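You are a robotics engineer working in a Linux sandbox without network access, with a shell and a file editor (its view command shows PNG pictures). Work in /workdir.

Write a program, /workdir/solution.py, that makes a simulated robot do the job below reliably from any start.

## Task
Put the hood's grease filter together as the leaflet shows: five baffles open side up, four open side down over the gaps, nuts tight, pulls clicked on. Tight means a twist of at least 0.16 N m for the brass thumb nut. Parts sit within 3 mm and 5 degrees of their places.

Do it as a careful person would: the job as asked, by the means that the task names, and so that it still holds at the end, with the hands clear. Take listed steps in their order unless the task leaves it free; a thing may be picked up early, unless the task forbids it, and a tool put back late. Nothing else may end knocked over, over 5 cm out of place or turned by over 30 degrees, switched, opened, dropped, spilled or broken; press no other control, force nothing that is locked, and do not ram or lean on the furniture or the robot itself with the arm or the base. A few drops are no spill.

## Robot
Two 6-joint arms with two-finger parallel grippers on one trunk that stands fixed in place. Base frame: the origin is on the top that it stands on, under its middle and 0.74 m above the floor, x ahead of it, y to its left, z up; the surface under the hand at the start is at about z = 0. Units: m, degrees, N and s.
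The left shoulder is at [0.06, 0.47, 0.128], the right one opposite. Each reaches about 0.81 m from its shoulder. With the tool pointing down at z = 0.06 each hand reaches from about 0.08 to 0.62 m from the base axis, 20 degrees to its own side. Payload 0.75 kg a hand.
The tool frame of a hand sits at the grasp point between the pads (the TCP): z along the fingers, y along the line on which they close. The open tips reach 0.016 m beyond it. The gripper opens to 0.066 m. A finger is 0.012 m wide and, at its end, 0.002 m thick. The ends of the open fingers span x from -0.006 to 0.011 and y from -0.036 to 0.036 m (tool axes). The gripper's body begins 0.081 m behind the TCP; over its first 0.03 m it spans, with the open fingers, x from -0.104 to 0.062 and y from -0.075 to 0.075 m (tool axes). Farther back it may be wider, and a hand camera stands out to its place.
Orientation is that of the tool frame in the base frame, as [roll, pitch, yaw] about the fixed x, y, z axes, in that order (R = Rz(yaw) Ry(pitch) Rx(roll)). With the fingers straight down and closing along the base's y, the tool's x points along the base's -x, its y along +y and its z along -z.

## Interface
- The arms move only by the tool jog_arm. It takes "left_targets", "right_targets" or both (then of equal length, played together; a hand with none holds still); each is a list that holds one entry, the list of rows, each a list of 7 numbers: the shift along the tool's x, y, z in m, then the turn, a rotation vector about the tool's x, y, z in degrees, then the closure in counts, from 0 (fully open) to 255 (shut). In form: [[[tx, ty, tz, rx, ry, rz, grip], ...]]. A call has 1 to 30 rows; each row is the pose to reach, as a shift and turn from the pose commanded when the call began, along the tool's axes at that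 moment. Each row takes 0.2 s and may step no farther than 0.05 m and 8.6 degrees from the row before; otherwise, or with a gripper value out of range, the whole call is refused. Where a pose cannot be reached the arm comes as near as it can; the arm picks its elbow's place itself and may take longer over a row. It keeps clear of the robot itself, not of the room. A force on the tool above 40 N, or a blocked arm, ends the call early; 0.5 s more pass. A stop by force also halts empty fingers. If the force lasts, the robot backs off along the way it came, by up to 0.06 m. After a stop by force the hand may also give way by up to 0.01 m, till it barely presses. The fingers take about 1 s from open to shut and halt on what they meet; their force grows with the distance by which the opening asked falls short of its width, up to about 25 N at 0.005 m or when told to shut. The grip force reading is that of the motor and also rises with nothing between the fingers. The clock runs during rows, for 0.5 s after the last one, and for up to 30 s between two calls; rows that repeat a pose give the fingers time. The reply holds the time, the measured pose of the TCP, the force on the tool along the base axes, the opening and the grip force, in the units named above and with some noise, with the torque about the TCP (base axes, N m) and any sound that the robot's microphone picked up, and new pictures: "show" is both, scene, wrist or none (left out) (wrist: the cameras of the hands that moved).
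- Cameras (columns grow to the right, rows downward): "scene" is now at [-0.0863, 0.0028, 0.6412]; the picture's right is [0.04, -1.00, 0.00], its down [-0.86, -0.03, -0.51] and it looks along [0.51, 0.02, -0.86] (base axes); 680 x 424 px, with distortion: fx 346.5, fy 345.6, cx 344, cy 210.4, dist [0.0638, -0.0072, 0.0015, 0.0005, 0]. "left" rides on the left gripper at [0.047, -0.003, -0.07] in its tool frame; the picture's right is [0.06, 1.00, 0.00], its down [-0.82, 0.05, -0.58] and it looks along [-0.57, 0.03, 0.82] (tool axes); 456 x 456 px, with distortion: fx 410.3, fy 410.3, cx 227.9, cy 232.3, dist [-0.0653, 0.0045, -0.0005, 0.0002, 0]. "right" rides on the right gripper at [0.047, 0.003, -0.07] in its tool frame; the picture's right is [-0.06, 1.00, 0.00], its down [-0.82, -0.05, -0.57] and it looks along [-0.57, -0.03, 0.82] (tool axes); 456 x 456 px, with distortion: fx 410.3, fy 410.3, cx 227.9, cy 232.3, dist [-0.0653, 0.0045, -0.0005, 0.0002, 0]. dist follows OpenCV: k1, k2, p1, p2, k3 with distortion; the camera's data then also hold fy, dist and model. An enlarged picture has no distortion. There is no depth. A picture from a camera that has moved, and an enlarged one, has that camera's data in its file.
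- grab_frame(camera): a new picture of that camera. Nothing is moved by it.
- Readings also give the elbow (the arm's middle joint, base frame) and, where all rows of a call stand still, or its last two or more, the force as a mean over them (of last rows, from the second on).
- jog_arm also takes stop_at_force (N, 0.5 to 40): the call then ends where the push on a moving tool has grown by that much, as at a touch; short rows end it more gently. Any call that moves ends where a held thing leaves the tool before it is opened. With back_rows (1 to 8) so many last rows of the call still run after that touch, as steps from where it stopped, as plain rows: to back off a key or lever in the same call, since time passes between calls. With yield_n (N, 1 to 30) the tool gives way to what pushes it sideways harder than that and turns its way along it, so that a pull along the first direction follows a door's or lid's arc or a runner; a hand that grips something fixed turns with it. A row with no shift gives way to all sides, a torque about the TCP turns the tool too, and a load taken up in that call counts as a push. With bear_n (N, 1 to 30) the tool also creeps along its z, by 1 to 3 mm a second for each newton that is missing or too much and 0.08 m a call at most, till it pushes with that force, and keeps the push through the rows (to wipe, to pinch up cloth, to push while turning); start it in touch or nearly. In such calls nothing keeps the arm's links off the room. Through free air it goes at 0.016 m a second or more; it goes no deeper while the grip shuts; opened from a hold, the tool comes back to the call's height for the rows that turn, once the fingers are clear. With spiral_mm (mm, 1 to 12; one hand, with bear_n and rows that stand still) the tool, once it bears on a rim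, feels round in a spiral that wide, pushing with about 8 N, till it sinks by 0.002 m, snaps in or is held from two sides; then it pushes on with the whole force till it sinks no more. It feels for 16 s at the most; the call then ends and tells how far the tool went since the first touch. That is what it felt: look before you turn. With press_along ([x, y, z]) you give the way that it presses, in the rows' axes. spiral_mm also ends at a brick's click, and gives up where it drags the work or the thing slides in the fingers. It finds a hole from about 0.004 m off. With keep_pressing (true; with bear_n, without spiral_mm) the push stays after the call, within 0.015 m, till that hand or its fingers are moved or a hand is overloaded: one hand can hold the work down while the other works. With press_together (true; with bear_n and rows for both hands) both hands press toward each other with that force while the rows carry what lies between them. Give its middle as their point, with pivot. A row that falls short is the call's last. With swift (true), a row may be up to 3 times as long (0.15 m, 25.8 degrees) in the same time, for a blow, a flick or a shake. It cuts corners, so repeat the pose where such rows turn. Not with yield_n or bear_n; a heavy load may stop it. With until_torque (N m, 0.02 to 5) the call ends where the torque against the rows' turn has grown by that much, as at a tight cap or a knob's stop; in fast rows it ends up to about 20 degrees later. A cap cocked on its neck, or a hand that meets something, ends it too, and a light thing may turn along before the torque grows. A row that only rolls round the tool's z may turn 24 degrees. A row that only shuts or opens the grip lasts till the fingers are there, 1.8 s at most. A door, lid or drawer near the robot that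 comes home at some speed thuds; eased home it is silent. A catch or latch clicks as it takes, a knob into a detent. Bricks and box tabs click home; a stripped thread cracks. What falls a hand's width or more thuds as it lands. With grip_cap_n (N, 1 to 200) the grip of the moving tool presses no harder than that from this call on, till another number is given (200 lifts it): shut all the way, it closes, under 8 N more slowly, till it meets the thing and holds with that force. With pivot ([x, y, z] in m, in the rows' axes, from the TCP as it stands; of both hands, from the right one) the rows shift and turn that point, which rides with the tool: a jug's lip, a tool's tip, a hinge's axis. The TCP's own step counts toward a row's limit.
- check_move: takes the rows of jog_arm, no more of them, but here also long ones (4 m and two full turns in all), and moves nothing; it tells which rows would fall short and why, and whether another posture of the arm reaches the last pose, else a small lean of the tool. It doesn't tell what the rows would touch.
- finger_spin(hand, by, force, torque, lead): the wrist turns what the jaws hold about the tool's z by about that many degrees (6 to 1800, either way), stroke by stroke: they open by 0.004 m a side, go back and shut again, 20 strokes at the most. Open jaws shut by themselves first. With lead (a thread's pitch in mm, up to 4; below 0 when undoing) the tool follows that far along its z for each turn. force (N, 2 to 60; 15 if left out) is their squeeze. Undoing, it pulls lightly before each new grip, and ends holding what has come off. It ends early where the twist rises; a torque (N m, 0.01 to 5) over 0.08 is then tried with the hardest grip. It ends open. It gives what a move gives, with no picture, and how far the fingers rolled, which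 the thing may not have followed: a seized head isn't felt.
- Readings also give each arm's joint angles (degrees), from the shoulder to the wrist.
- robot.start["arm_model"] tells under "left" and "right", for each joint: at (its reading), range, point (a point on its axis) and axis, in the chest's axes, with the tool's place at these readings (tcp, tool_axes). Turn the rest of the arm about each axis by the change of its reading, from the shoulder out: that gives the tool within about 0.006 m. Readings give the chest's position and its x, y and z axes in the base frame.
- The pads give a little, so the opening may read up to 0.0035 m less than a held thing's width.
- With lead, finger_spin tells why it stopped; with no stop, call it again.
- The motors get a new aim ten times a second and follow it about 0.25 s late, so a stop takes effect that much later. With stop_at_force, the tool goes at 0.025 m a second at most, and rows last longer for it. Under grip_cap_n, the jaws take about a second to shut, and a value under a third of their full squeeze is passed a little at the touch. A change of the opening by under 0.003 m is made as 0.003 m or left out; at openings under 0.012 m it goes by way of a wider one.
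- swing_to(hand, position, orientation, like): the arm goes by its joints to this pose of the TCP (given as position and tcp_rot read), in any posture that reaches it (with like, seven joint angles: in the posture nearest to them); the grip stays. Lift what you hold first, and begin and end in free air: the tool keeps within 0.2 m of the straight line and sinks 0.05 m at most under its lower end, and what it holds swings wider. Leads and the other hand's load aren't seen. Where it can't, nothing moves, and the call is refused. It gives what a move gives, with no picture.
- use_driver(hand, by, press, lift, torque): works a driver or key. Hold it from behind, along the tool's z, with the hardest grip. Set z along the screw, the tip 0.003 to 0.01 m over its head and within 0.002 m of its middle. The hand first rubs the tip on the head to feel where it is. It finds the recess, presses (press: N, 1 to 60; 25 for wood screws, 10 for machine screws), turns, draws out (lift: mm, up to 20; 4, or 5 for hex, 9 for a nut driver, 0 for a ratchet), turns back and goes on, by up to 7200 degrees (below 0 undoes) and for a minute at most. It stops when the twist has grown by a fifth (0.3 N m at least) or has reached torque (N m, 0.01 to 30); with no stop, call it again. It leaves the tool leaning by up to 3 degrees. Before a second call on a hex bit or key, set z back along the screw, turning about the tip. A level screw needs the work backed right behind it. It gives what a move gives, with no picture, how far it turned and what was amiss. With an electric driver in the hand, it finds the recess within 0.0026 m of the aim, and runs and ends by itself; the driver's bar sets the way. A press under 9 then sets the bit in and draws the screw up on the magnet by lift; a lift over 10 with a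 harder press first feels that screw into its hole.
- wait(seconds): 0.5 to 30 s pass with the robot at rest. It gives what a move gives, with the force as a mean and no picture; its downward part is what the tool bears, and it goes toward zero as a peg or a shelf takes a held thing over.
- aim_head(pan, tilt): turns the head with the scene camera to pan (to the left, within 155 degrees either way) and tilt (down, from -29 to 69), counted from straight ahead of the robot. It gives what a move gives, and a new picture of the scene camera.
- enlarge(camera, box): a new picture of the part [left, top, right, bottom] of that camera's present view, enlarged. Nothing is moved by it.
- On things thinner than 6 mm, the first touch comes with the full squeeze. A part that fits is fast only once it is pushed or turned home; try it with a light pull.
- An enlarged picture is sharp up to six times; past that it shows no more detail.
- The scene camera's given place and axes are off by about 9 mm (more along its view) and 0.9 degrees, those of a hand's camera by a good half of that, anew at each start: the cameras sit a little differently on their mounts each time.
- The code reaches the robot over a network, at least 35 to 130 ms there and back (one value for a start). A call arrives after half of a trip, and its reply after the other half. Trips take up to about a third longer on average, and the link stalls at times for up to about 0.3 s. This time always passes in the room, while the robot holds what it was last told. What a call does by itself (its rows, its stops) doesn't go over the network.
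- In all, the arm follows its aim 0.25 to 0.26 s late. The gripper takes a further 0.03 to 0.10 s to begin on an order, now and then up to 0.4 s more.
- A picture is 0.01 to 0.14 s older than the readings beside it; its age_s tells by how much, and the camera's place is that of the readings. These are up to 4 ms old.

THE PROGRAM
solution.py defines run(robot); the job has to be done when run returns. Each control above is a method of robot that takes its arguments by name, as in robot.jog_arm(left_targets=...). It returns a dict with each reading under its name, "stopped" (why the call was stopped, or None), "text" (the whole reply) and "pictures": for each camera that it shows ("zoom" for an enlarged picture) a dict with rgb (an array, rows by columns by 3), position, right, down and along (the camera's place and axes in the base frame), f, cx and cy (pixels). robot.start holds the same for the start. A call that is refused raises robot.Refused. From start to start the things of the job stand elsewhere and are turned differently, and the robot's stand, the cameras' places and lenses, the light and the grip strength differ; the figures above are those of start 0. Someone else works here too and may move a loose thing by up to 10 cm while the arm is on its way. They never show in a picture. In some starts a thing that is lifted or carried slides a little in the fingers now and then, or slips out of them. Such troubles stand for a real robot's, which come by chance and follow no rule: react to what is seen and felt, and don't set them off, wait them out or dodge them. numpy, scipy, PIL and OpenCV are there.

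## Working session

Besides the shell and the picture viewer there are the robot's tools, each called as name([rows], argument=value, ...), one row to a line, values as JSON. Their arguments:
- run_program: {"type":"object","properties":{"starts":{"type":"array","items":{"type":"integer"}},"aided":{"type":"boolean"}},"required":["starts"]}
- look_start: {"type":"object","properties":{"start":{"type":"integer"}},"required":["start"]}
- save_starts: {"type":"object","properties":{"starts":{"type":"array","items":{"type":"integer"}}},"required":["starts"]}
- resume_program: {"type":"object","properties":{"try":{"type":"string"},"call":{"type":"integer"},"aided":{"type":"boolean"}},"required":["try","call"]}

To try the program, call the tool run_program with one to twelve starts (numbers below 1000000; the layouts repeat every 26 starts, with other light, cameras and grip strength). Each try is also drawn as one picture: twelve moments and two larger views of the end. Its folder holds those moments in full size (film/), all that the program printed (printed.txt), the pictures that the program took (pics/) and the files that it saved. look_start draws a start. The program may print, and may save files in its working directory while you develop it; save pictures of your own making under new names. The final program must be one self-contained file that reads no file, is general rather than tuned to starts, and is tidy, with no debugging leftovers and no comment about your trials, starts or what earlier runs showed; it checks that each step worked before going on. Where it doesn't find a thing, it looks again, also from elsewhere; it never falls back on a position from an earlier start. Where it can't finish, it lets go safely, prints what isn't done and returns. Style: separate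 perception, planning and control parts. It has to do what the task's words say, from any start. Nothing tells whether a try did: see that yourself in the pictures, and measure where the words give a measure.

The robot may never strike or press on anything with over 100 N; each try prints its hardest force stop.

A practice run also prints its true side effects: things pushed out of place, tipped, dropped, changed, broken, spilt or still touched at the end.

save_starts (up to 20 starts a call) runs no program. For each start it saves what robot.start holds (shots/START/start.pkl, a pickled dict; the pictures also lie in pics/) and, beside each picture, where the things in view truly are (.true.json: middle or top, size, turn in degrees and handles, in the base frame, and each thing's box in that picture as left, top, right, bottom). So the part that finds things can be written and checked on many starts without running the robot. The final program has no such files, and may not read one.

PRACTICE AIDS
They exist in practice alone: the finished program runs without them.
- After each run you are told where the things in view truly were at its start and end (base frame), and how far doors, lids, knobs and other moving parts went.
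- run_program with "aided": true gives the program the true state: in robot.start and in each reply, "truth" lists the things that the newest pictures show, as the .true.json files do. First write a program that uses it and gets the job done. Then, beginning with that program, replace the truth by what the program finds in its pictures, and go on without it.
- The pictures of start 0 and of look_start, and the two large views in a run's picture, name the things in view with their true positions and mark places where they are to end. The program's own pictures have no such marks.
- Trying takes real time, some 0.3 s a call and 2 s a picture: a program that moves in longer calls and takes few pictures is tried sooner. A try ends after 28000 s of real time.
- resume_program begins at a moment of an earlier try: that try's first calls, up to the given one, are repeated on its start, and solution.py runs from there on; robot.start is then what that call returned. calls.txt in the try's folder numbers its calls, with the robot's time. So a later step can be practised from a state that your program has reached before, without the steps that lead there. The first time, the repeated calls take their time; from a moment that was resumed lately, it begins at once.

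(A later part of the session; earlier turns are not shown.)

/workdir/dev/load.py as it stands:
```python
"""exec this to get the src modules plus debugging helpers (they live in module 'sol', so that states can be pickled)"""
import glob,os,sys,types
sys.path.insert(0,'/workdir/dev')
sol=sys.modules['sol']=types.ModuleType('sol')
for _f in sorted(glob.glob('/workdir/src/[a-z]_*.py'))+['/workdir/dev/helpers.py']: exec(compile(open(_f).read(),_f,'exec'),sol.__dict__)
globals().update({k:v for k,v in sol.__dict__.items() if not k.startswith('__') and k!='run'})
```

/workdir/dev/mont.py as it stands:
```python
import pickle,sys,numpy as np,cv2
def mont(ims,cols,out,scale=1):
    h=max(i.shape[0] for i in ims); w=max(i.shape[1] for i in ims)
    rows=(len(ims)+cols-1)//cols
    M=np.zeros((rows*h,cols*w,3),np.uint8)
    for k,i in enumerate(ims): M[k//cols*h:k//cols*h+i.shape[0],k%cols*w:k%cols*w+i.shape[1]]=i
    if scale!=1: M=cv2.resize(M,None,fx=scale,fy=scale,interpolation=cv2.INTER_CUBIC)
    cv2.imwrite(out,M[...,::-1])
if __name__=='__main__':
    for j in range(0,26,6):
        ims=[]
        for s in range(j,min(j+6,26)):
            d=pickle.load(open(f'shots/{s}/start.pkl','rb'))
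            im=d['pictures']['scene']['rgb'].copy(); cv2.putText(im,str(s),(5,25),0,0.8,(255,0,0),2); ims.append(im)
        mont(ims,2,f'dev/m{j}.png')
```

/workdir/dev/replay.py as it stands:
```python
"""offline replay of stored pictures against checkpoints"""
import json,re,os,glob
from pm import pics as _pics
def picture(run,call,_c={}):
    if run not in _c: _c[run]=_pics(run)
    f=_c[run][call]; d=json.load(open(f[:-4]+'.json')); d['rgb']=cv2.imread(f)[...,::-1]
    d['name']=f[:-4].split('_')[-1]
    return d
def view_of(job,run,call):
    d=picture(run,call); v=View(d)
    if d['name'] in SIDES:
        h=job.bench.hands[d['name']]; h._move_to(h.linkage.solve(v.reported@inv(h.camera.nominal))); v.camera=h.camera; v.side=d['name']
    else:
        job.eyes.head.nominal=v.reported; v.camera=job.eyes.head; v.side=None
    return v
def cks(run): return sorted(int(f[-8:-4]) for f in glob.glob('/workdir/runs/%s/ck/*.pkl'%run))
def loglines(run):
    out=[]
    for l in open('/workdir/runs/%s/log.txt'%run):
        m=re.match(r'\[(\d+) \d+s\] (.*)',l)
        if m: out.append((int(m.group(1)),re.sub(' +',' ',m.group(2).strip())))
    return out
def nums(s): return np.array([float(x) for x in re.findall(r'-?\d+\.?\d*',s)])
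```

```bash
cd /workdir; cat src/i_skills.py
```

```text
# ======================================================================================
# Control: the steps of the work
# ======================================================================================

class Skills:
    """The handling steps. Each looks before it acts, checks its result and raises a Setback if that is wrong."""

    SLIDE_IN_HAND, PIVOT_IN_HAND = spread((5, 0.3, 4), (0.5, 5, 0.5)), spread((1.3, 0.3, 1.1), (0.5, 9, 0.5))
    FRAME_NUDGE = spread((5, 5, 0), (0, 0, 1.2))
    PARK = np.radians([58, -5, 100, 0, 85, 0])

    def __init__(self, link, bench, eyes, finder, planner):
        self.link, self.bench, self.eyes, self.finder, self.planner = link, bench, eyes, finder, planner
        self.arms = {side: Arm(link, hand) for side, hand in bench.hands.items()}
        self.frame = bench.frame

    # --- getting about

    def travel(self, side, joints):
        arm = self.arms[side]
        if not arm.tracked:
            arm.regain_track()
        arm.follow(self.planner.path(side, arm.goal, joints))

    def _parking(self, side):
        return self.PARK * [self.arms[side].hand.linkage.outward, 1, 1, 1, 1, 1]

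    def parked(self, side):
        return np.abs(self.arms[side].goal - self._parking(side)).max() < 3 * DEG

    def park(self, *sides):
        for side in sides:
            if not self.parked(side):
                self.travel(side, self._parking(side))

    def go_to(self, side, tool):
        """Brings a hand to a pose in free air, with the other arm out of the way."""
        hand = self.arms[side].hand
        self.park(OTHER[side])
        self.travel(side, hand.joints_for(hand.leaned(tool)).clip(hand.linkage.lowest, hand.linkage.highest))

    def rise(self, side, back=0.0):
        """Draws the tool back along its own axis by `back`, and then up until it is above everything."""
        arm = self.arms[side]
        drawn = arm.intended() @ shift(z=-back)
        arm.slide(drawn, shift(z=max(0.0, 0.105 - drawn[2, 3])) @ drawn)
        if gap(arm.hand.pose(), arm.intended())[2] > 25 * MM:
            arm.slide(arm.hand.pose())
            raise Setback(f"the {side} hand is held down")

    def get_clear(self, side):
        """Gets a hand into free air from wherever a setback has left it."""
        arm, thing = self.arms[side], self.bench.held(side)
        if thing and not self.grips(side, thing.kind):
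            self.finder.lose(thing)
            thing, arm.load = None, 0.0
        if not thing and arm.closure == 255:
            arm.open_to(max(arm.hand.opening + NARROW_PLAY, 0.04))
        if not self.parked(side):
            self.rise(side, 0.0 if thing else 0.05)

    # --- looking

    def see_frame(self, view):
        """Follows the frame, which the work may push about a little."""
        self.frame.loosen(spread((0.2, 0.2, 0), (0, 0, 0.05)))
        return self.eyes.see(view, self.frame, 0.45, self.FRAME_NUDGE)

    def check_frame(self, *views):
        """Follows the frame in pictures that have to show it; if none does, the head has another look."""
        if not any([self.see_frame(view) for view in views]) and not self.see_frame(self.overview(self.frame)):
            self.frame.found = False
            raise Setback("the frame isn't where it was")

    def overview(self, *things):
        """A picture of the head's camera that holds these things."""
        return self.eyes.from_head(np.vstack([carry(thing.pose(), thing.shape.corners) for thing in things]), 0.015)

    def grips(self, side, kind):
        """Whether the shut fingers stand as far apart as they do on a part of this kind."""
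        return -4 * MM < self.arms[side].hand.opening - kind.width < 3 * MM

    def watch(self, side, thing, *others, bearing=False):
        """Looks at the frame and at a held part, which may have moved in the fingers. Returns whether that shows.

        The head looks too if things are named for it, or if the hand's camera leaves a doubt about a long part.
        A round part that is `bearing` on its seat only pivots.
        """
        if not self.grips(side, thing.kind):
            raise Setback(f"the {thing.kind.name} has left the {side} hand")
        view, before = self.eyes.from_hand(side), thing.local()
        self.see_frame(view)
        jumps = [self.PIVOT_IN_HAND, self.SLIDE_IN_HAND][:2 - bearing] if thing.kind.is_round else [self.SLIDE_IN_HAND]
        seen = self.eyes.see(view, thing, 0.5, *jumps)
        sure = seen and thing.pinned and norm(gap(before, thing.local())[:3]) < 2.5 * MM
        if others or (thing.kind.is_long and not sure):
            view = self.overview(thing, *others)
            (self.check_frame if self.frame in others else self.see_frame)(view)
            seen |= self.eyes.see(view, thing, 0.5, *jumps)
            seen = seen or self.eyes.see(view, thing, 0.55, 2.5 * self.SLIDE_IN_HAND)
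        return seen

    # --- picking up

    def _close_on(self, side, thing, grip):
        """Goes in to a grip from close before it, shuts the fingers and takes the part as held."""
        arm, hand = self.arms[side], self.arms[side].hand
        with contextlib.suppress(Shortfall):
            for _ in range(2):
                arm.learn_sag()
                arm.slide(thing.pose() @ grip, pace=0.25)
                if offset(inv(hand.pose()) @ thing.pose() @ grip)[2] < 3 * MM:
                    break
        x, y, z, _, pitch, _ = offset(inv(hand.pose()) @ thing.pose() @ grip)
        if z > 4 * MM or math.hypot(x, y) > 7 * MM:
            raise Setback(f"the {side} fingers have met something above the {thing.kind.name}")
        arm.open_to(0.0)
        if not self.grips(side, thing.kind):
            raise Setback(f"the {side} hand missed the {thing.kind.name}")
        square = grip @ about(PINCH, turn(X, math.atan(grip[1, 2] / grip[1, 1])))
        thing.put(hand, nudge([x, 0, z, 0, pitch, 0]) @ inv(square), spread((1, 0.4, 1), (0.7, 1, 0.5)))
        thing.pinned, arm.load = False, thing.kind.mass

    def pick(self, side, thing, tool, place, play):
        """Picks a part up, after a look from above and a close one; if it lies differently, the hand stays empty."""
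        arm, spin, grip = self.arms[side], inv(thing.pose()) @ place, inv(place) @ tool

        def as_planned(seen):
            if not seen:
                self.finder.refute(thing)
                raise Setback(f"the {thing.kind.name} isn't where it was")
            change = gap(place, thing.pose())
            if norm(change[:3]) < (8 + 2 * thing.setbacks) * MM and norm(change[3:]) < (10 + 5 * thing.setbacks) * DEG:
                return True
            thing.setbacks += 0.5
            self.rise(side)
            return False

        arm.ask_opening(thing.kind.width + play)
        self.go_to(side, tool @ shift(z=-0.09))
        thing.set_loose(thing.pose() @ spin, spread(0, 0))
        least = max(0.5, (0.58 if thing.kind.is_round else 0.68) - 0.07 * thing.setbacks)
        if not as_planned(self.finder.confirm(self.eyes.from_hand(side), thing, least)):
            return
        arm.slide(thing.pose() @ grip @ shift(z=-0.03))
        view = self.eyes.from_hand(side)
        if not as_planned(self.eyes.see(view, thing, 0.5, spread((4, 4, 1), (1, 1, 2)))):
            return
        neighbours = [other for other in self.finder.around(thing, 0.07) if other is not thing]
        if not all(self.finder.still_there(view, other) for other in neighbours):
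            raise Setback(f"a part beside the {thing.kind.name} isn't where it was")
        self._close_on(side, thing, grip)
        self.rise(side)
        self.watch(side, thing)

    def pass_on(self, side, thing, giving, spin, grip):
        """Hands a part to the other hand."""
        taker = self.arms[OTHER[side]]
        self.go_to(side, giving)
        self.watch(side, thing, thing)
        thing.put(thing.parent, thing.local() @ spin, spread(1.5, 1))
        taker.ask_opening(thing.kind.width + WIDE_PLAY + 4 * MM)
        self.travel(taker.side, taker.hand.joints_for(thing.pose() @ grip @ shift(z=-0.075)))
        taker.learn_sag()
        for back in (0.075, 0.028):
            if back < 0.075:
                taker.slide(thing.pose() @ grip @ shift(z=-back))
            if not self.eyes.see(self.eyes.from_hand(taker.side), thing, 0.5, spread(4, 2)):
                raise Setback(f"the {thing.kind.name} doesn't show to the other hand")
        self._close_on(taker.side, thing, grip)
        giver = self.arms[side]
        giver.open_to(thing.kind.width + WIDE_PLAY + 4 * MM)
        giver.load = 0.0
        giver.slide(giver.intended() @ shift(z=-0.075))
        self.park(side)
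        self.watch(taker.side, thing)

    # --- putting down

    def _let_go(self, side, thing):
        arm, place = self.arms[side], thing.pose()
        arm.open_to(thing.kind.width + NARROW_PLAY)
        arm.load = 0.0
        thing.set_loose(place, spread((2, 2, 1.5), 1))
        self.rise(side, 0.04)

    def set_down(self, side, thing, place):
        """Lays a held part on a free spot."""
        arm = self.arms[side]
        self.go_to(side, shift(z=0.075) @ place @ inv(thing.local()))
        self.watch(side, thing)
        arm.slide(shift(z=0.012) @ place @ inv(thing.local()))
        self.watch(side, thing, thing)
        arm.learn_sag()
        arm.slide(shift(z=-MM) @ place @ inv(thing.local()), pace=0.15)
        self._let_go(side, thing)
        thing.set_loose(place, spread((3, 3, 0.5), 1))

    @staticmethod
    def _downhill(thing):
        """The level direction towards the lower end of a part whose other end has been held up; else nothing."""
        ends = carry(thing.pose(), thing.kind.ends)
        slope = ends[ends[:, 2].argmin()] - ends[ends[:, 2].argmax()]
        return unit(slope * [1, 1, 0]) if slope[2] < -3 * MM else np.zeros(3)

    def _new_aim(self, side, thing, attempt):
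        """By how much to shift the aim for a part that was held up.

        A baffle goes towards the end that got in. A round part is tried to both sides along the camera's line of sight.
        """
        if thing.kind.is_round:
            sight = (self.arms[side].hand.camera.pose() - thing.pose())[:3, 3]
            return (1.4, -2.8, 1.4, 0)[attempt] * MM * unit(sight * [1, 1, 0])
        return (1.6, 1.2, 0.9, 0)[attempt] * MM * self._downhill(thing) * (thing.kind is BAFFLES)

    def _wiggle(self, side, tool, radii):
        """Circles about a pose, once with each radius."""
        steps = [radius * rot(Z * k * math.pi / 3)[:, 0] for radius in radii for k in range(7)]
        self.arms[side].slide(*(pose(step) @ tool for step in steps), tool, pace=0.05)

    def lay_in(self, side, thing, seat, place):
        """Lowers a held part into its seat. It stays in the hand if it has slid so far that the plan is void."""
        arm, spin, aside = self.arms[side], inv(self.frame.pose() @ seat.above(0)) @ place, np.zeros(3)

        def goal(height):
            return pose(aside) @ self.frame.pose() @ seat.above(height) @ spin

        def tool(height):
            return goal(height) @ inv(thing.local())

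        def sinks_to(height, margin):
            arm.slide(tool(height), pace=0.1)
            self.watch(side, thing, bearing=True)
            if thing.misfit(goal(height))[1] > margin and not self._downhill(thing).any():
                self._wiggle(side, tool(height), (2.5 * MM, (4 if thing.kind.is_round else 2.5) * MM))
                self.watch(side, thing, bearing=True)
            return thing.misfit(goal(height))[1] <= margin

        hover, dip = seat.entry + 5 * MM, (6 if thing.kind.is_round else 8) * MM
        allowed = 8 * MM if thing.kind is BARS else min(seat.caught, 4 * MM) + 0.5 * MM
        self.go_to(side, tool(max(hover + 0.03, 0.09 - goal(0)[2, 3])))
        for attempt in range(4):
            seen = self.watch(side, thing)
            if arm.hand.leeway(np.array([tool(0), tool(hover)])).min() < -0.5 * DEG:
                self.rise(side)
                return
            for look in range(4):
                arm.slide(tool(hover), pace=0.3)
                seen |= self.watch(side, thing, *[self.frame] * (look == 0))
                arm.learn_sag()
                if thing.misfit(goal(hover))[0] < (0.8 + 0.2 * look) * MM:
                    break
            if not seen and thing.setbacks < 4:
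                raise Setback(f"it doesn't show how the {seat.name} lies in the fingers")
            if sinks_to(seat.entry - dip, 3.5 * MM) and sinks_to(-1.5 * MM, allowed):
                break
            aside += self._new_aim(side, thing, attempt)
            arm.slide(shift(z=hover + 2 * MM) @ arm.intended())
        else:
            raise Setback(f"the {seat.name} doesn't go into its seat")
        self._let_go(side, thing)
        if not self.sits(side, thing, seat, seat.above(0) @ spin):
            raise Setback(f"the {seat.name} doesn't lie in its seat")
        seat.take(thing)

    def inspect(self, side, thing, local):
        """Looks with the hand's and the head's camera at a part that should have this pose in the frame.

        Returns how far it is off sideways and upward, or None if it doesn't show.
        """
        views = [self.eyes.from_hand(side), self.overview(self.frame)]
        self.check_frame(*views)
        thing.put(self.frame, local, spread((0.6, 0.6, 0.5), 0.3))
        jump = spread((3, 3, 5), 8) if thing.kind.is_round else spread((2.5, 2.5, 8), (4, 3, 1))
        return thing.misfit(self.frame.pose() @ local) if self.eyes.see_in_all(views, thing, 0.42, jump) else None

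    def sits(self, side, thing, seat, local):
        """Whether a part is seen to have this pose in the frame. If not, it counts as loose."""
        misfit = self.inspect(side, thing, local)
        if misfit and seat.admits(*misfit):
            thing.put(self.frame, local, spread(0.5, 0.3))
            return True
        thing.set_loose(thing.pose(), spread(2, 2))
        if not misfit:
            self.finder.lose(thing)
        return False

    def draw_frame(self, side, grip, way):
        """Draws the frame by its near rail."""
        arm, opening = self.arms[side], FRAMES.width + WIDE_PLAY + 4 * MM
        arm.ask_opening(opening)
        self.go_to(side, self.frame.pose() @ grip @ shift(z=-0.08))
        self.check_frame(self.eyes.from_hand(side))
        arm.slide(self.frame.pose() @ grip)
        arm.open_to(0.0)
        start = arm.hand.pose()
        for _ in range(2):
            share_done = gap(start, arm.hand.pose())[:3] @ way / (way @ way)
            arm.slide(pose(way * np.clip(1 - share_done, 0, 1)) @ arm.intended(), pace=0.2)
        drawn = pose(gap(start, arm.hand.pose())[:3] * [1, 1, 0]) @ self.frame.pose()
        self.frame.set_loose(drawn, spread((4, 4, 0.05), (0.05, 0.05, 2.5)))
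        arm.slide(arm.hand.pose())
        arm.open_to(opening)
        self.rise(side, 0.04)
        self.check_frame(self.overview(self.frame), self.eyes.from_hand(side))


class Fastening:
    """Fastens the parts that have been laid on their seats: screws the nuts down and clicks the pulls on."""

    OPENING = NUTS.width + 11 * MM
    SEATING_TWIST, LEAST_TWIST, WANTED_TWIST = 0.11, 0.21, 0.26
    TURNS_DOWN, FLAT = 6.5, 45 * DEG
    PUSHES, HARDEST_PUSH = (0, 12, 20, 26, 31, 36, 41, 46, 51), 29

    def __init__(self, skills):
        self.skills, self.frame = skills, skills.frame
        self.snaps = 0

    def _over(self, arm, seat, height, roll):
        """The tool's pose with the fingertips this far above the middle of a part that is home in its seat."""
        return arm.hand.upright((self.frame.pose() @ seat.place)[:3, 3] + height * Z, roll)

    def _look(self, arm):
        self.skills.check_frame(self.skills.eyes.from_hand(arm.side))

    def screw(self, seat):
        """Runs a nut down its stud, stroke by stroke, and tightens it."""
        nut = seat.thing
        side, rolls = self.skills.planner.upright_hand(nut.pose()[:3, 3] + 4 * MM * Z, self.OPENING, [nut])
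        arm = self.skills.arms[side]
        arm.ask_opening(self.OPENING)
        self.skills.go_to(side, self._over(arm, seat, 0.05, rolls[0]))
        self._look(arm)
        arm.settle(self._over(arm, seat, 0.022, rolls[0]))
        twist = self._run_down(arm, seat, *rolls)
        self.skills.rise(side, 0.03)
        misfit = self.skills.inspect(side, nut, seat.place)
        if seat.turns < 1 and not self.skills.sits(side, nut, seat, seat.above(0)):
            seat.thing = None
            raise Setback("the thumb nut isn't on its stud")
        down = misfit[1] < min(2 + 0.7 * nut.setbacks, 4) * MM if misfit else seat.turns > self.TURNS_DOWN - 1
        seat.done = down and twist >= self.LEAST_TWIST
        nut.put(self.frame, seat.place if down else seat.above(-3 * MM), spread(0.5, 0.3))
        if not seat.done:
            raise Setback("the thumb nut isn't tight on its bar")

    def _run_down(self, arm, seat, first, last):
        """Grips, rolls, lets go and rolls back until the nut is tight. Returns the twist that it held at last."""
        frictions, twist, misses, seated, doubted = [0.04], 0.0, 0, False, False
        for count in range(64):
            if count % 3 == 0 or misses or seated:
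                self._look(arm)
            height = max(self.TURNS_DOWN - seat.turns - 1, -0.5 if seated else 2) - min(misses, 2)
            start = arm.goal[5]
            arm.settle(self._over(arm, seat, height * MM, start))
            arm.open_to(0.0)
            if not self.skills.grips(arm.side, NUTS):
                misses += 1
            elif not seated:
                seated, misses = self._stroke(arm, seat, last, frictions), 0
            else:
                twist = self._tighten(arm, last, np.median(frictions))
                seated, misses = twist >= self.SEATING_TWIST, misses + (not arm.tracked)
                if twist >= self.LEAST_TWIST and seat.turns < self.TURNS_DOWN - 2 and not doubted:
                    arm.roll(first - arm.goal[5] - DEG)
                    twist, seated, doubted = 0.0, False, True
            seat.turns += (arm.goal[5] - start) / (2 * math.pi)
            arm.open_to(self.OPENING)
            if twist >= self.LEAST_TWIST or misses > 2:
                break
            arm.slide(shift(z=0.007 if arm.tracked else 0.02) @ arm.intended())
            if not arm.tracked:
                arm.regain_track()
            arm.roll(-((arm.goal[5] - first + 3 * DEG) // self.FLAT) * self.FLAT - 0.01 * DEG)
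        return twist

    def _stroke(self, arm, seat, last, frictions):
        """Rolls the gripped nut on by a whole number of its flats. Returns whether it has met its seat."""
        angle = max((last - arm.goal[5] + 3 * DEG) // self.FLAT, 1) * self.FLAT
        pace = 0.45 if seat.turns + angle / (2 * math.pi) > self.TURNS_DOWN - 1.1 else 1.0
        if arm.roll(angle, pace, until_torque=self.SEATING_TWIST):
            return True
        if arm.twist() - np.median(frictions) >= self.SEATING_TWIST:
            return True
        frictions.append(arm.twist())
        return False

    def _tighten(self, arm, last, friction):
        """Turns on in small steps until the nut holds the wanted twist. Returns the highest twist reached."""
        highest = 0.0
        for count in range(14):
            if arm.goal[5] > last - 2 * DEG or highest >= self.WANTED_TWIST:
                break
            if count >= 7 and highest < self.SEATING_TWIST:
                break
            step = np.clip((self.WANTED_TWIST - highest) * 50, 3, 8) * DEG
            if arm.roll(step):
                return highest
            highest = max(highest, arm.twist() - friction)
        arm.roll(-3 * DEG)
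        return highest

    def press(self, seat):
        """Pushes a pull down with the fingertips until it is heard to snap on."""
        pull, skills = seat.thing, self.skills
        top = PULL.corners[:, 2].max()
        side, rolls = skills.planner.upright_hand(pull.pose()[:3, 3] + (top + 4 * MM) * Z, 0.0, [pull])
        arm = skills.arms[side]
        roll = np.clip(arm.goal[5], *rolls)

        def tool(height):
            return self._over(arm, seat, top + height, roll) @ shift(-FINGER_MIDDLE)

        felt = False
        if skills.link.snaps == self.snaps:
            arm.ask_opening(4 * MM)
            skills.go_to(side, tool(0.04))
            self._look(arm)
            arm.slide(tool(0.014))
            for _ in range(3):
                self._look(arm)
                arm.settle(tool(0.006))
                felt |= self._push(arm, tool(-MM))
                arm.slide(tool(0.014))
                if skills.link.snaps > self.snaps:
                    break
            arm.ask_opening(FULL_OPENING)
            skills.rise(side)
        seat.done, self.snaps = skills.link.snaps > self.snaps, skills.link.snaps
        if seat.done:
            pull.put(self.frame, seat.place, spread(0.5, 0.3))
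            return
        if not felt:
            skills.finder.lose(pull)
        if not felt or not skills.sits(side, pull, seat, seat.place):
            seat.thing = None
        raise Setback("the pull didn't snap on")

    def _push(self, arm, tool):
        """Bears straight down at a pose, harder and harder, until something snaps. Returns whether it met anything."""
        try:
            for newtons in self.PUSHES:
                arm.load = -newtons / 9.81
                arm.slide(tool, pace=0.1)
                if gap(arm.hand.pose(), tool)[2] > 5 * MM:
                    return False
                if self.skills.link.snaps > self.snaps or arm.push() > self.HARDEST_PUSH:
                    break
            return True
        finally:
            arm.load = 0.0
```

```bash
cd /workdir; cat dev/bench.py; cat /tmp/base_baffle.txt; cat dev/helpers.py | head -150
```

```text
"""offline benchmark of the search: bench.py [case indices]"""
exec(open('/workdir/dev/load.py').read()); exec(open('/workdir/dev/replay.py').read())
import sys,time,json
class Stock:
    """stands in for the head: crops the sharpest recorded picture that holds the points"""
    def __init__(s,job,run,calls):
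        s.job=job; s.pics=[]
        m=_pics(run)
        for c in calls:
            if c in m and 'zoom' in m[c]: s.pics.append((c,picture(run,c)))
        s.views=[View(d) for _,d in s.pics]; s.n=0
    def __call__(s,points,border=0.02):
        eyes=s.job.eyes; best=None; s.n+=1
        for (c,d),v in zip(s.pics,s.views):
            eyes.head.nominal=v.reported; local=carry(inv(eyes.head.pose()),points); px=v.project(local)
            lo,hi=px.min(0),px.max(0); inside=np.prod((np.minimum(hi,v.size)-np.maximum(lo,0)).clip(0))/np.prod(hi-lo)
            half=np.ptp(px,axis=0)/2+border*v.focal/local[:,2].mean(); k=(half/v.size).max()*2
            key=min(inside,0.995)*10-abs(math.log(k))*(1 if k<1 else 0.5)
            if best is None or key>best[0]: best=(key,c,d,v,px,k)
        _,c,d,v,px,k=best; d=dict(d)
        if k<0.9:
            k=max(k,v.focal[0]/346/6); half=k*v.size/2; mid=np.clip((px.min(0)+px.max(0))/2,half,v.size-half); o=mid-half
            d['rgb']=cv2.warpAffine(np.ascontiguousarray(d['rgb']),np.array([[k,0,o[0]+0.5*k-0.5],[0,k,o[1]+0.5*k-0.5]]),tuple(map(int,v.size)),flags=cv2.INTER_CUBIC|cv2.WARP_INVERSE_MAP,borderMode=cv2.BORDER_REPLICATE)
            d['f']=d['f']/k; d.pop('fy',None); d['cx']=(d['cx']-o[0])/k; d['cy']=(d['cy']-o[1])/k
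        v=View(d); eyes.head.nominal=v.reported; v.camera=eyes.head; v.call=c; return v
def cases():
    out=[]
    for d in sorted(glob.glob('/workdir/runs/03[57]_*'))+sorted(glob.glob('/workdir/runs/03[89]_*'))+sorted(glob.glob('/workdir/runs/04*')):
        run=d.split('/')[-1]
        if not os.path.exists(d+'/log.txt'): continue
        L=loglines(run); K=cks(run)
        for i,(c,l) in enumerate(L):
            if 'SETBACK' in l and 'held thing left' in l:
                ck=min(k for k in K if k>=c); nxt=next((cc for cc,x in L[i:] if x.startswith('PICK')),None)
                pick=[x for _,x in L[:i] if x.startswith('PICK')][-1]; key=re.search(r'(baffle|bar|nut|pull)',pick).group(1)
                if nxt: out.append((run,ck,nxt,key))
    for d in sorted(glob.glob('/workdir/runs/03[5789]_*'))+sorted(glob.glob('/workdir/runs/04*')):
        run=d.split('/')[-1]
        if os.path.exists(d+'/log.txt') and len(K:=cks(run))>1: out.append((run,K[0],K[1],'survey'))
    return out
def truths(run,a,b,key):
    f='/workdir/runs/%s/truth.jsonl'%run
    if not os.path.exists(f): return []
    return list({tuple(np.round(np.array(t[1])/5)):t for c,ts in map(json.loads,open(f)) if a<c<=b for t in ts if key in t[0]}.values())
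def setup(run,ck,nxt):
    job=restore(run,ck); Dbg.robot=None
    job.finder.refuted=[]; job.finder.orderly=False
    for s in SIDES: job.bench.hands[s].joints=job.skills._parking(s)
    job.eyes.from_head=Stock(job,run,range(ck,nxt+1)); job.skills.park=lambda *a:None
    return job
def report(job,things,T):
    out=[]
    for t in things:
        if not t.found: out.append('MISSING'); continue
        p=t.pose()[:3,3]*1000; near=min(T,key=lambda x:norm(p-x[1]),default=None)
        tilt=math.acos(np.clip((t.pose()@(turn(X,math.pi/2) if t.kind is EDGEWISE else np.eye(4)))[2,2],-1,1))/DEG
        out.append('%s%s%s'%('E'*(t.kind is EDGEWISE),P(t.pose()),'' if near is None else ' err %s tilt %.0f/%.0f %s'%((p-near[1]).round(),tilt,near[3],'ok' if norm(p-near[1])<12 and abs(tilt-near[3])<15 else 'WRONG')))
    return out
if __name__=='__main__':
    C=cases(); sel=[int(a) for a in sys.argv[1:] if a.isdigit()]; keys=[a for a in sys.argv[1:] if a.isalpha()]
    if '-v' in sys.argv:
        os.makedirs('/tmp/b',exist_ok=True); os.chdir('/tmp/b'); os.system('rm -rf fits log.txt'); instrument(None); Dbg.file=sys.stdout
    for n,(run,ck,nxt,key) in enumerate(C):
        if (sel and n not in sel) or (keys and key not in keys): continue
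        job=setup(run,ck,nxt); lost=list(job.finder.lost); t0=time.time(); stock=job.eyes.from_head
        if '-v' in sys.argv:
            def fh(*a,**k): Dbg.calls+=1; return stock(*a,**k)
            job.eyes.from_head=fh; Dbg.calls=0
        try:
            if key=='survey':
                job.finder.orderly=True; job.survey(); T=[t for t in truths(run,ck,nxt,'baffle')]
                r=[x for x in report(job,[t for t in job.bench.things if t.kind.name=='baffle'],T) if 'WRONG' in x or 'MISS' in x or not re.search(r'yaw -?(0|180|179)\.\d tilt (0|180).0',x)]
                print(n,run,'survey views',stock.n,'%.0fs'%(time.time()-t0),r,[t.kind.name for t in job.bench.things if not t.found],flush=True); continue
            job.take_stock(job.open_seats()[0])
        except Setback as e: print(n,run,e); continue
        print(n,run,ck,key,'views',stock.n,'%.0fs'%(time.time()-t0),*report(job,lost,truths(run,ck,nxt,key)),flush=True)
0 035_start116 145 baffle views 21 29s E(377 280 31.1 yaw 3.1 tilt 4.4)
3 035_start121 391 baffle views 3 2s (329 -248 16.2 yaw -0.0 tilt 180.0)
5 037_start131 182 baffle views 4 2s (333 307 16.1 yaw -0.8 tilt 180.0) err [ 3. -1.  0.] tilt 180/180 ok
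6 037_start131 347 baffle views 4 2s (343 91 16.1 yaw -2.0 tilt 180.0) err [ 0. -2.  0.] tilt 180/180 ok
10 037_start134 268 baffle views 4 1s (280 -343 16.1 yaw -0.4 tilt 180.0) err [ 0. -1.  0.] tilt 180/180 ok
11 037_start134 324 baffle views 3 1s (281 260 16.1 yaw -1.2 tilt 180.0) err [1. 0. 0.] tilt 180/180 ok
12 037_start134 339 baffle views 3 1s (280 -352 16.1 yaw -1.8 tilt 180.0) err [ 1. -1.  0.] tilt 180/180 ok
13 037_start134 356 baffle views 5 2s (312 190 16.1 yaw -0.1 tilt 180.0) err [ 2. -1.  0.] tilt 180/180 ok
14 037_start134 375 baffle views 4 1s (318 -286 16.5 yaw -1.1 tilt 179.8) err [ 1. -1.  1.] tilt 180/180 ok
19 037_start137 124 baffle views 9 6s (359 -107 27.1 yaw -8.8 tilt 23.2) err [ 0. -3. -3.] tilt 23/27 ok
20 037_start137 247 baffle views 1 0s
21 037_start137 345 baffle views 14 10s (351 75 34.7 yaw -0.1 tilt 5.6) err [-4. -4. 18.] tilt 6/180 WRONG
29 037_start139 150 baffle views 5 1s (387 441 7.1 yaw 16.1 tilt 0.0) err [0. 3. 0.] tilt 0/0 ok
30 037_start139 173 baffle views 3 2s (231 50 22.0 yaw -25.6 tilt 14.4) err [ 1.  2. -0.] tilt 14/15 ok
31 037_start139 278 baffle views 3 1s (331 144 16.1 yaw -0.5 tilt 180.0) err [1. 2. 0.] tilt 180/180 ok
32 037_start139 336 baffle views 15 20s (352 -208 25.5 yaw -0.8 tilt 173.3) err [2. 2. 1.] tilt 173/173 ok
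33 037_start141 148 baffle views 6 1s (291 -179 16.0 yaw 1.3 tilt 0.0) err [ 2. -0.  0.] tilt 0/0 ok
34 037_start141 209 baffle views 17 24s (291 64 31.7 yaw -6.5 tilt 4.0) err [ 1. -0. -0.] tilt 4/4 ok
import glob,os,sys,time,pickle,traceback,json
from mont import mont
np.set_printoptions(suppress=True,linewidth=200,precision=2)
def mmd(g): return np.r_[g[:3]*1000,g[3:]/DEG].round(1)
def P(T): return '(%.0f %.0f %.1f yaw %.1f tilt %.1f)'%(*T[:3,3]*1000,heading(T)/DEG,math.acos(np.clip(T[2,2],-1,1))/DEG)
def draw(fit,k=1,im=None):
    if im is None: im=cv2.resize(fit.view.rgb,None,fx=k,fy=k,interpolation=cv2.INTER_CUBIC)
    if len(fit.chosen) and hasattr(fit,'found') and len(fit.found)==len(fit.chosen):
        for u,v,f in zip(fit.pixels(fit.unknowns,-0.0003),fit.pixels(fit.unknowns,0.0003),fit.found):
            cv2.line(im,tuple((((u+.5)*k-.5)*16).astype(int)),tuple((((v+.5)*k-.5)*16).astype(int)),(0,255,0) if f>.5 else (255,0,0),1,cv2.LINE_AA,4)
    return im
def save(name,im): cv2.imwrite(name,np.ascontiguousarray(im[...,::-1]))
NAMES={id(k.shape):k.name.split()[-1] for k in KINDS}
class Dbg:
    n=0; t0=time.time(); calls=0; time=0; file=None; view=None; im=None; name=None; row=0; robot=None; fits=[]; stop=None; truth=[]; truth_at=-1; moves=0; frame=None
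class Halt(BaseException): pass
Finder.orderly=False; Thing.pinned=False; Thing.sureness=0.0; Job.setbacks_in_hand=0; Seat.turns=0.0; Finder.lost=[]; Job.troubled=None; Link.snaps=0; Fastening.snaps=0
def log(*a):
    if Dbg.file is None: Dbg.file=open('log.txt','a')
    print('[%d %.0fs]'%(Dbg.calls,Dbg.time),*a,file=Dbg.file,flush=True)
SHARED={k:v for k,v in globals().items() if isinstance(v,(Shape,Kind))}
class _P(pickle.Pickler):
    def persistent_id(self,o):
        if isinstance(o,(Shape,Kind)):
            for k,v in SHARED.items():
                if v is o: return k
        if o is Dbg.robot and o is not None: return 'robot'
        if isinstance(o,np.ndarray) and o.shape==(8000,4,4): return 'meet'
class _U(pickle.Unpickler):
    def persistent_load(self,k):
        if k=='meet': return Planner(type('B',(),{'hands':0})).meeting_poses
        return Dbg.robot if k=='robot' else SHARED[k]
def checkpoint(job):
    os.makedirs('ck',exist_ok=True)
    w=job.eyes.wide; keep=(w.rgb,w.log,w._maps); w.rgb=w.log=None; w._maps={}
    l=job.eyes.link; r=l.reply; l.reply={k:v for k,v in r.items() if k!='pictures'}
    with open('ck/%04d.pkl'%Dbg.calls,'wb') as f: _P(f).dump(job)
    w.rgb,w.log,w._maps=keep; l.reply=r
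def restore(run,call):
    with open('/workdir/runs/%s/ck/%04d.pkl'%(run,call),'rb') as f: state=_U(f).load()
    Dbg.calls=call
    return state
def wrap_method(cls,name,before=None,after=None):
    f0=getattr(cls,name)
    def f(self,*a,**k):
        try:
            if before: before(self,*a,**k)
        except Exception as e: log('HOOKERR',name,repr(e))
        t=time.time(); r=f0(self,*a,**k)
        try:
            if after: after(self,r,time.time()-t,*a,**k)
        except Exception as e: log('HOOKERR',name,repr(e))
        return r
    f.__name__=name; setattr(cls,name,f)
def F(arm): return np.array(arm.link.reply[arm.side+'_force']).round(0)
def instrument(robot,pics=True):
    Dbg.robot=robot
    os.makedirs('fits',exist_ok=True)
    def fitted(self,f,dt,view,camera,body,shape,blockers,start=None):
        f.name=body.kind.name.split()[-1] if hasattr(body,'kind') else 'fingers'; f.ch=mmd(offset(inv(f.place(np.zeros(6)))@f.place(f.unknowns)))
        f.im=draw(f) if pics else None
        if Dbg.view is not view: Dbg.view,Dbg.im,Dbg.name,Dbg.row=view,view.rgb.copy(),'fits/%04d%s.jpg'%(Dbg.calls,'H' if view.size[0]>460 else ''),0
        Dbg.fits.append(f)
    wrap_method(Belief,'fit',after=fitted)
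    def show(f,tag):
        log('   ',tag,'H' if f.view.size[0]>460 else 'w',f.name,'%.2f%s ext %.0f u %.1f'%(f.support,'/p%.2f'%f.pinned*(f.name in('baffle','bar')),f.extent,norm(f.unknowns)),f.ch,'of',' '.join('%.2f/%.0f'%(g.support,g.merit) for g in Dbg.fits),'(#%d)'%([g is f for g in Dbg.fits]+[True]).index(True)); Dbg.fits=[]
        if pics:
            m=(f.im!=f.view.rgb).any(2); Dbg.im[m]=f.im[m]; Dbg.row+=1
            cv2.putText(Dbg.im,'c%d %s %s %.2f'%(Dbg.calls,tag,f.name,f.support),(4,14+13*Dbg.row),0,0.4,(255,255,0),1); cv2.imwrite(Dbg.name,Dbg.im[...,::-1],[cv2.IMWRITE_JPEG_QUALITY,90])
    wrap_method(Belief,'accept',before=lambda self,f:show(f,'ok'))
    def flush(*a,**k):
        if Dbg.fits: show(max(Dbg.fits,key=lambda f:f.merit),'NO')
    for c,n in ((Eyes,'see'),(Eyes,'see_in_all'),(Eyes,'see_from_afar'),(Eyes,'see_fingers'),(Finder,'confirm'),(Finder,'_verify'),(Finder,'in_seat')): wrap_method(c,n,after=flush)
    wrap_method(Finder,'_borrowed',before=lambda self,*a:setattr(Dbg,'keep',list(Dbg.fits)),after=lambda self,r,dt,v,t,f:(setattr(Dbg,'fits',Dbg.keep),log('    borrowed %.0f of %.0f'%(r,f.merit),P(v.camera.pose()@f.fitted),'%.1fs'%dt)))
    wrap_method(Finder,'_best',before=lambda self,v,t,places,*a:(flush(),log('  try',t.kind.name,P(places[0]))))
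    c0=Link.call
    def call(self,name,**kw):
        flush()
        try: r=c0(self,name,**kw)
        except Exception as e:
            log('REFUSED',name,e); raise
        Dbg.calls+=1; Dbg.time=r.get('time',Dbg.time)
        if r.get('truth') and name in('enlarge','grab_frame'):
            tr=r['truth']; tr=tr['things'] if isinstance(tr,dict) else tr
            if Dbg.truth_at!=Dbg.moves: Dbg.truth=[]
            Dbg.truth=Dbg.truth+tr; Dbg.truth_at=Dbg.moves
            with open('truth.jsonl','a') as f: f.write(json.dumps([Dbg.calls,[(t['name'],[round(x*1000,1) for x in t['centre']],t['yaw'],t['tilt']) for t in tr]])+'\n')
        if name in('jog_arm','swing_to'): Dbg.moves+=1
        if r.get('stopped'): log('STOPPED',name,r['stopped'])
        extra=[l for l in r['text'].split('\n') if not l.startswith(('time','left_','right_','chest','head pan','left joints','right joints','stops so far'))]
        if extra and name not in('enlarge','grab_frame','check_move','aim_head','swing_to'): log('TEXT',name,extra)
        return r
    Link.call=call
    def versus(self,r,dt,side,thing,*a,**k):
        if Dbg.truth_at!=Dbg.moves: return
        key=thing.kind.name.split()[-1]; p=thing.pose()[:3,3]*1000
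        c=[t for t in Dbg.truth if key in t['name']]
        Dbg.frame=next((t for t in Dbg.truth if 'frame' in t['name']),Dbg.frame)
        if not c or not Dbg.frame: return
        t=min(c,key=lambda t:norm(np.array(t['centre'])*1000-p))
        fe=self.frame.pose()[:3,3]*1000-np.array(Dbg.frame['centre'])*[1000,1000,0]
        z=carry(thing.pose(),thing.shape.corners)[:,2]*1000
        log('  TRUTH',key,'err',(p-np.array(t['centre'])*1000-fe).round(1),'frame err',fe.round(1),'foot/top err',(np.array([z.min(),z.max()])-np.array(t['foot_top_z'])*1000).round(1),'true rel',((np.array(t['centre'])-Dbg.frame['centre'])*1000+[0,0,25]).round(),'yaw',t['yaw'],Dbg.frame['yaw'],'tilt',t['tilt'])
    wrap_method(Skills,'watch',after=versus); wrap_method(Skills,'inspect',after=versus); wrap_method(Fastening,'_stroke',after=lambda self,r,dt,arm,seat,*a:log('  stroke from turns %.2f'%seat.turns,'seated'*int(r)))
    def world(self,*a,**k):
        for t in self.bench.things: log('  thing',t.kind.name,P(t.pose()) if t.found else 'MISSING')
    wrap_method(Job,'survey',after=world)
    def step(self):
        checkpoint(self); log('CK real %.0f cpu %.0f'%(time.time()-Dbg.t0,time.process_time()),'open',[len(s) for s in self.open_seats()])
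        if Dbg.stop and Dbg.stop(self): raise Halt
    for n in ('advance','survey','draw_frame'): wrap_method(Job,n,before=step)
    wrap_method(Job,'calibrate',after=lambda self,r,dt,s:log('calibrated',s,self.bench.belief.mean[self.bench.hands[s].zeros]/DEG,'cam',mmd(self.bench.belief.mean[self.bench.hands[s].camera.block]),'head',mmd(self.bench.belief.mean[self.eyes.head.block])))
    wrap_method(Job,'recover',before=lambda self:(log('SETBACK',sys.exc_info()[1]),setattr(Dbg,'n',Dbg.n+1)))
    wrap_method(Planner,'next_pick',after=lambda self,r,dt,*a:r and log('PICK',r[0].name,'play %.0f'%(r.play*1000),(r[0].place[:2,3]*1000),r[2],P(r[4]),'grip',mmd(offset(inv(r[4])@r[3]@turn(Y,math.pi))),'%.1fs'%dt))
    wrap_method(Planner,'next_move',after=lambda self,r,dt,s,t,seat:log('MOVE',r[0],s,P(r[1][0] if r[0]=='pass' else r[1]),'held',mmd(offset(inv(t.local())@turn(Y,math.pi))),*(['then',mmd(offset(r[1][2]@turn(Y,math.pi)))] if r[0]=='pass' else []),'%.1fs'%dt))
    wrap_method(Planner,'frame_pull',after=lambda self,r,dt:log('PULL FRAME',r and (r[0],r[2]*1000)))
    wrap_method(Planner,'upright_hand',after=lambda self,r,dt,*a:log('UPRIGHT',r[0],np.degrees(r[1])))
    wrap_method(Thing,'misfit',after=lambda self,r,dt,T:log('  misfit %.1f %.1f'%(r[0]*1000,r[1]*1000),mmd(gap(T,self.pose()))))
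    wrap_method(Arm,'learn_sag',before=lambda self:log('  dq',self.side[0],(self.hand.joints-self.goal)/DEG,'bias',self.bias/DEG))
    wrap_method(Arm,'open_to',after=lambda self,r,dt,w:log('  open',self.side[0],'%.0f -> %.1f'%(w*1000,self.hand.opening*1000),F(self),mmd(gap(self.intended(),self.hand.pose()))))
    wrap_method(Arm,'slide',after=lambda self,r,dt,*a,**k:log('  slid',self.side[0],'%.0f'%(self.hand.pose()[2,3]*1000),mmd(gap(a[-1],self.hand.pose())),F(self)))
    wrap_method(Arm,'roll',after=lambda self,r,dt,a,*b,**k:a>0 and log('  roll %.0f'%(self.goal[5]/DEG),'twist %.2f'%self.twist(),'z %.1f'%(self.hand.pose()[2,3]*1000),'w %.1f'%(self.hand.opening*1000),F(self),'STOP'*r))
    wrap_method(Fastening,'_tighten',after=lambda self,r,dt,*a:log('  tightened %.2f'%r,'friction %.2f'%a[2]))
def force_drops(share,seed):
    '''practice only: lets some parts fall during the lift or the carry'''
    rng=np.random.default_rng(seed); st=dict(mode=None,side=None,travel=False,last=None)
    def arm(self,r,dt,side,thing,grip):
        st['mode']=None
        if rng.random()<share*(0.3 if thing is st['last'] else 1.5 if thing.kind in(BARS,PULLS) else 1) and thing.kind is not EDGEWISE: st.update(mode='lift' if rng.random()<0.4 else 'carry',side=side,last=thing)
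    wrap_method(Skills,'_close_on',after=arm)
    wrap_method(Skills,'_let_go',before=lambda *a:st.update(mode=None))
    wrap_method(Skills,'travel',before=lambda *a:st.update(travel=True),after=lambda *a:st.update(travel=False))
    c1=Link.call
    def call(self,name,**kw):
        key='%s_targets'%st['side']
        if st['mode'] and name=='jog_arm' and key in kw and len(kw[key][0])>4 and kw[key][0][0][6]==255 and (st['mode']=='lift' or st['travel']):
            rows=[list(r) for r in kw[key][0]]; n=len(rows); k=int(n*(rng.uniform(0.6,0.95) if st['mode']=='lift' else rng.uniform(0.25,0.9)))
            rows=(rows+[list(rows[-1]) for _ in range(3)])[:k+3]
            for r in rows[k:]: r[6]=95
            log('FORCED DROP',st['mode'],k,'of',n); st.update(mode=None,travel=False)
            c1(self,name,**{key:[rows]}); r=c1(self,name,**{key:[[[0,0,0,0,0,0,255]]]}); r['stopped']='the held thing left the tool (forced)'
            return r
        return c1(self,name,**kw)
    Link.call=call
def dev_run(robot,resume=None,stop=None,drops=0):
    instrument(robot); Dbg.stop=stop
    if drops: force_drops(drops,int(os.getcwd().split('start')[-1]))
    try:
        job=restore(*resume) if resume else Job(robot)
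        job.work(); job.finish(); log('END real %.0f'%(time.time()-Dbg.t0),[len(s) for s in job.open_seats()])
```

```bash
cd /workdir; sleep 45; tail -n +19 /tmp/base_baffle.txt; cat dev/edit.py; cat dev/load.py; pgrep -f bench.py
```

```text
35 037_start141 277 baffle views 19 24s (276 47 33.2 yaw -7.1 tilt 4.3) err [ 1. -0.  1.] tilt 4/5 ok
36 037_start141 332 baffle views 4 2s (333 512 16.1 yaw 0.3 tilt 180.0) err [1. 1. 0.] tilt 180/180 ok
37 037_start141 348 baffle views 5 2s (331 455 16.0 yaw -0.3 tilt 180.0) err [2. 0. 0.] tilt 180/180 ok
38 037_start141 365 baffle views 4 1s (329 341 16.1 yaw 0.2 tilt 180.0) err [2. 0. 0.] tilt 180/180 ok
39 037_start141 409 baffle views 4 2s (390 263 27.3 yaw -10.0 tilt 4.0) err [ 0. -1.  3.] tilt 4/5 ok
40 037_start141 452 baffle views 19 29s (343 170 44.1 yaw 1.3 tilt 15.1) err [-5. -4.  9.] tilt 15/160 WRONG
41 037_start142 98 baffle views 7 2s (330 396 16.0 yaw 0.3 tilt 0.0) err [ 0.  0. -0.] tilt 0/0 ok
42 037_start142 197 baffle views 4 1s (330 -130 16.1 yaw -0.2 tilt 180.0) err [0. 0. 0.] tilt 180/180 ok
43 037_start142 273 baffle views 23 24s E(328 31 47.7 yaw 1.4 tilt 5.4) err [-2. 23. 37.] tilt 90/0 WRONG
44 037_start155 122 baffle views 6 2s (332 392 16.0 yaw -0.4 tilt 0.0) err [ 2. -4. -0.] tilt 0/0 ok
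45 037_start155 191 baffle views 6 6s (436 -210 46.7 yaw 90.6 tilt 40.5) err [106.  31.  31.] tilt 40/180 WRONG
def sub(p,*pairs):
    p='/workdir/src/'+p if '/' not in p else p
    s=open(p).read()
    for a,b in pairs:
        assert s.count(a)==1,(p,a,s.count(a))
        s=s.replace(a,b)
    open(p,'w').write(s)
def cut(p,a,b,new):
    p='/workdir/src/'+p if '/' not in p else p
    s=open(p).read(); assert s.count(a)==1,(a,s.count(a)); i=s.index(a); j=s.index(b,i) if b else len(s); open(p,'w').write(s[:i]+new+s[j:])
"""exec this to get the src modules plus debugging helpers (they live in module 'sol', so that states can be pickled)"""
import glob,os,sys,types
sys.path.insert(0,'/workdir/dev')
sol=sys.modules['sol']=types.ModuleType('sol')
for _f in sorted(glob.glob('/workdir/src/[a-z]_*.py'))+['/workdir/dev/helpers.py']: exec(compile(open(_f).read(),_f,'exec'),sol.__dict__)
globals().update({k:v for k,v in sol.__dict__.items() if not k.startswith('__') and k!='run'})
```

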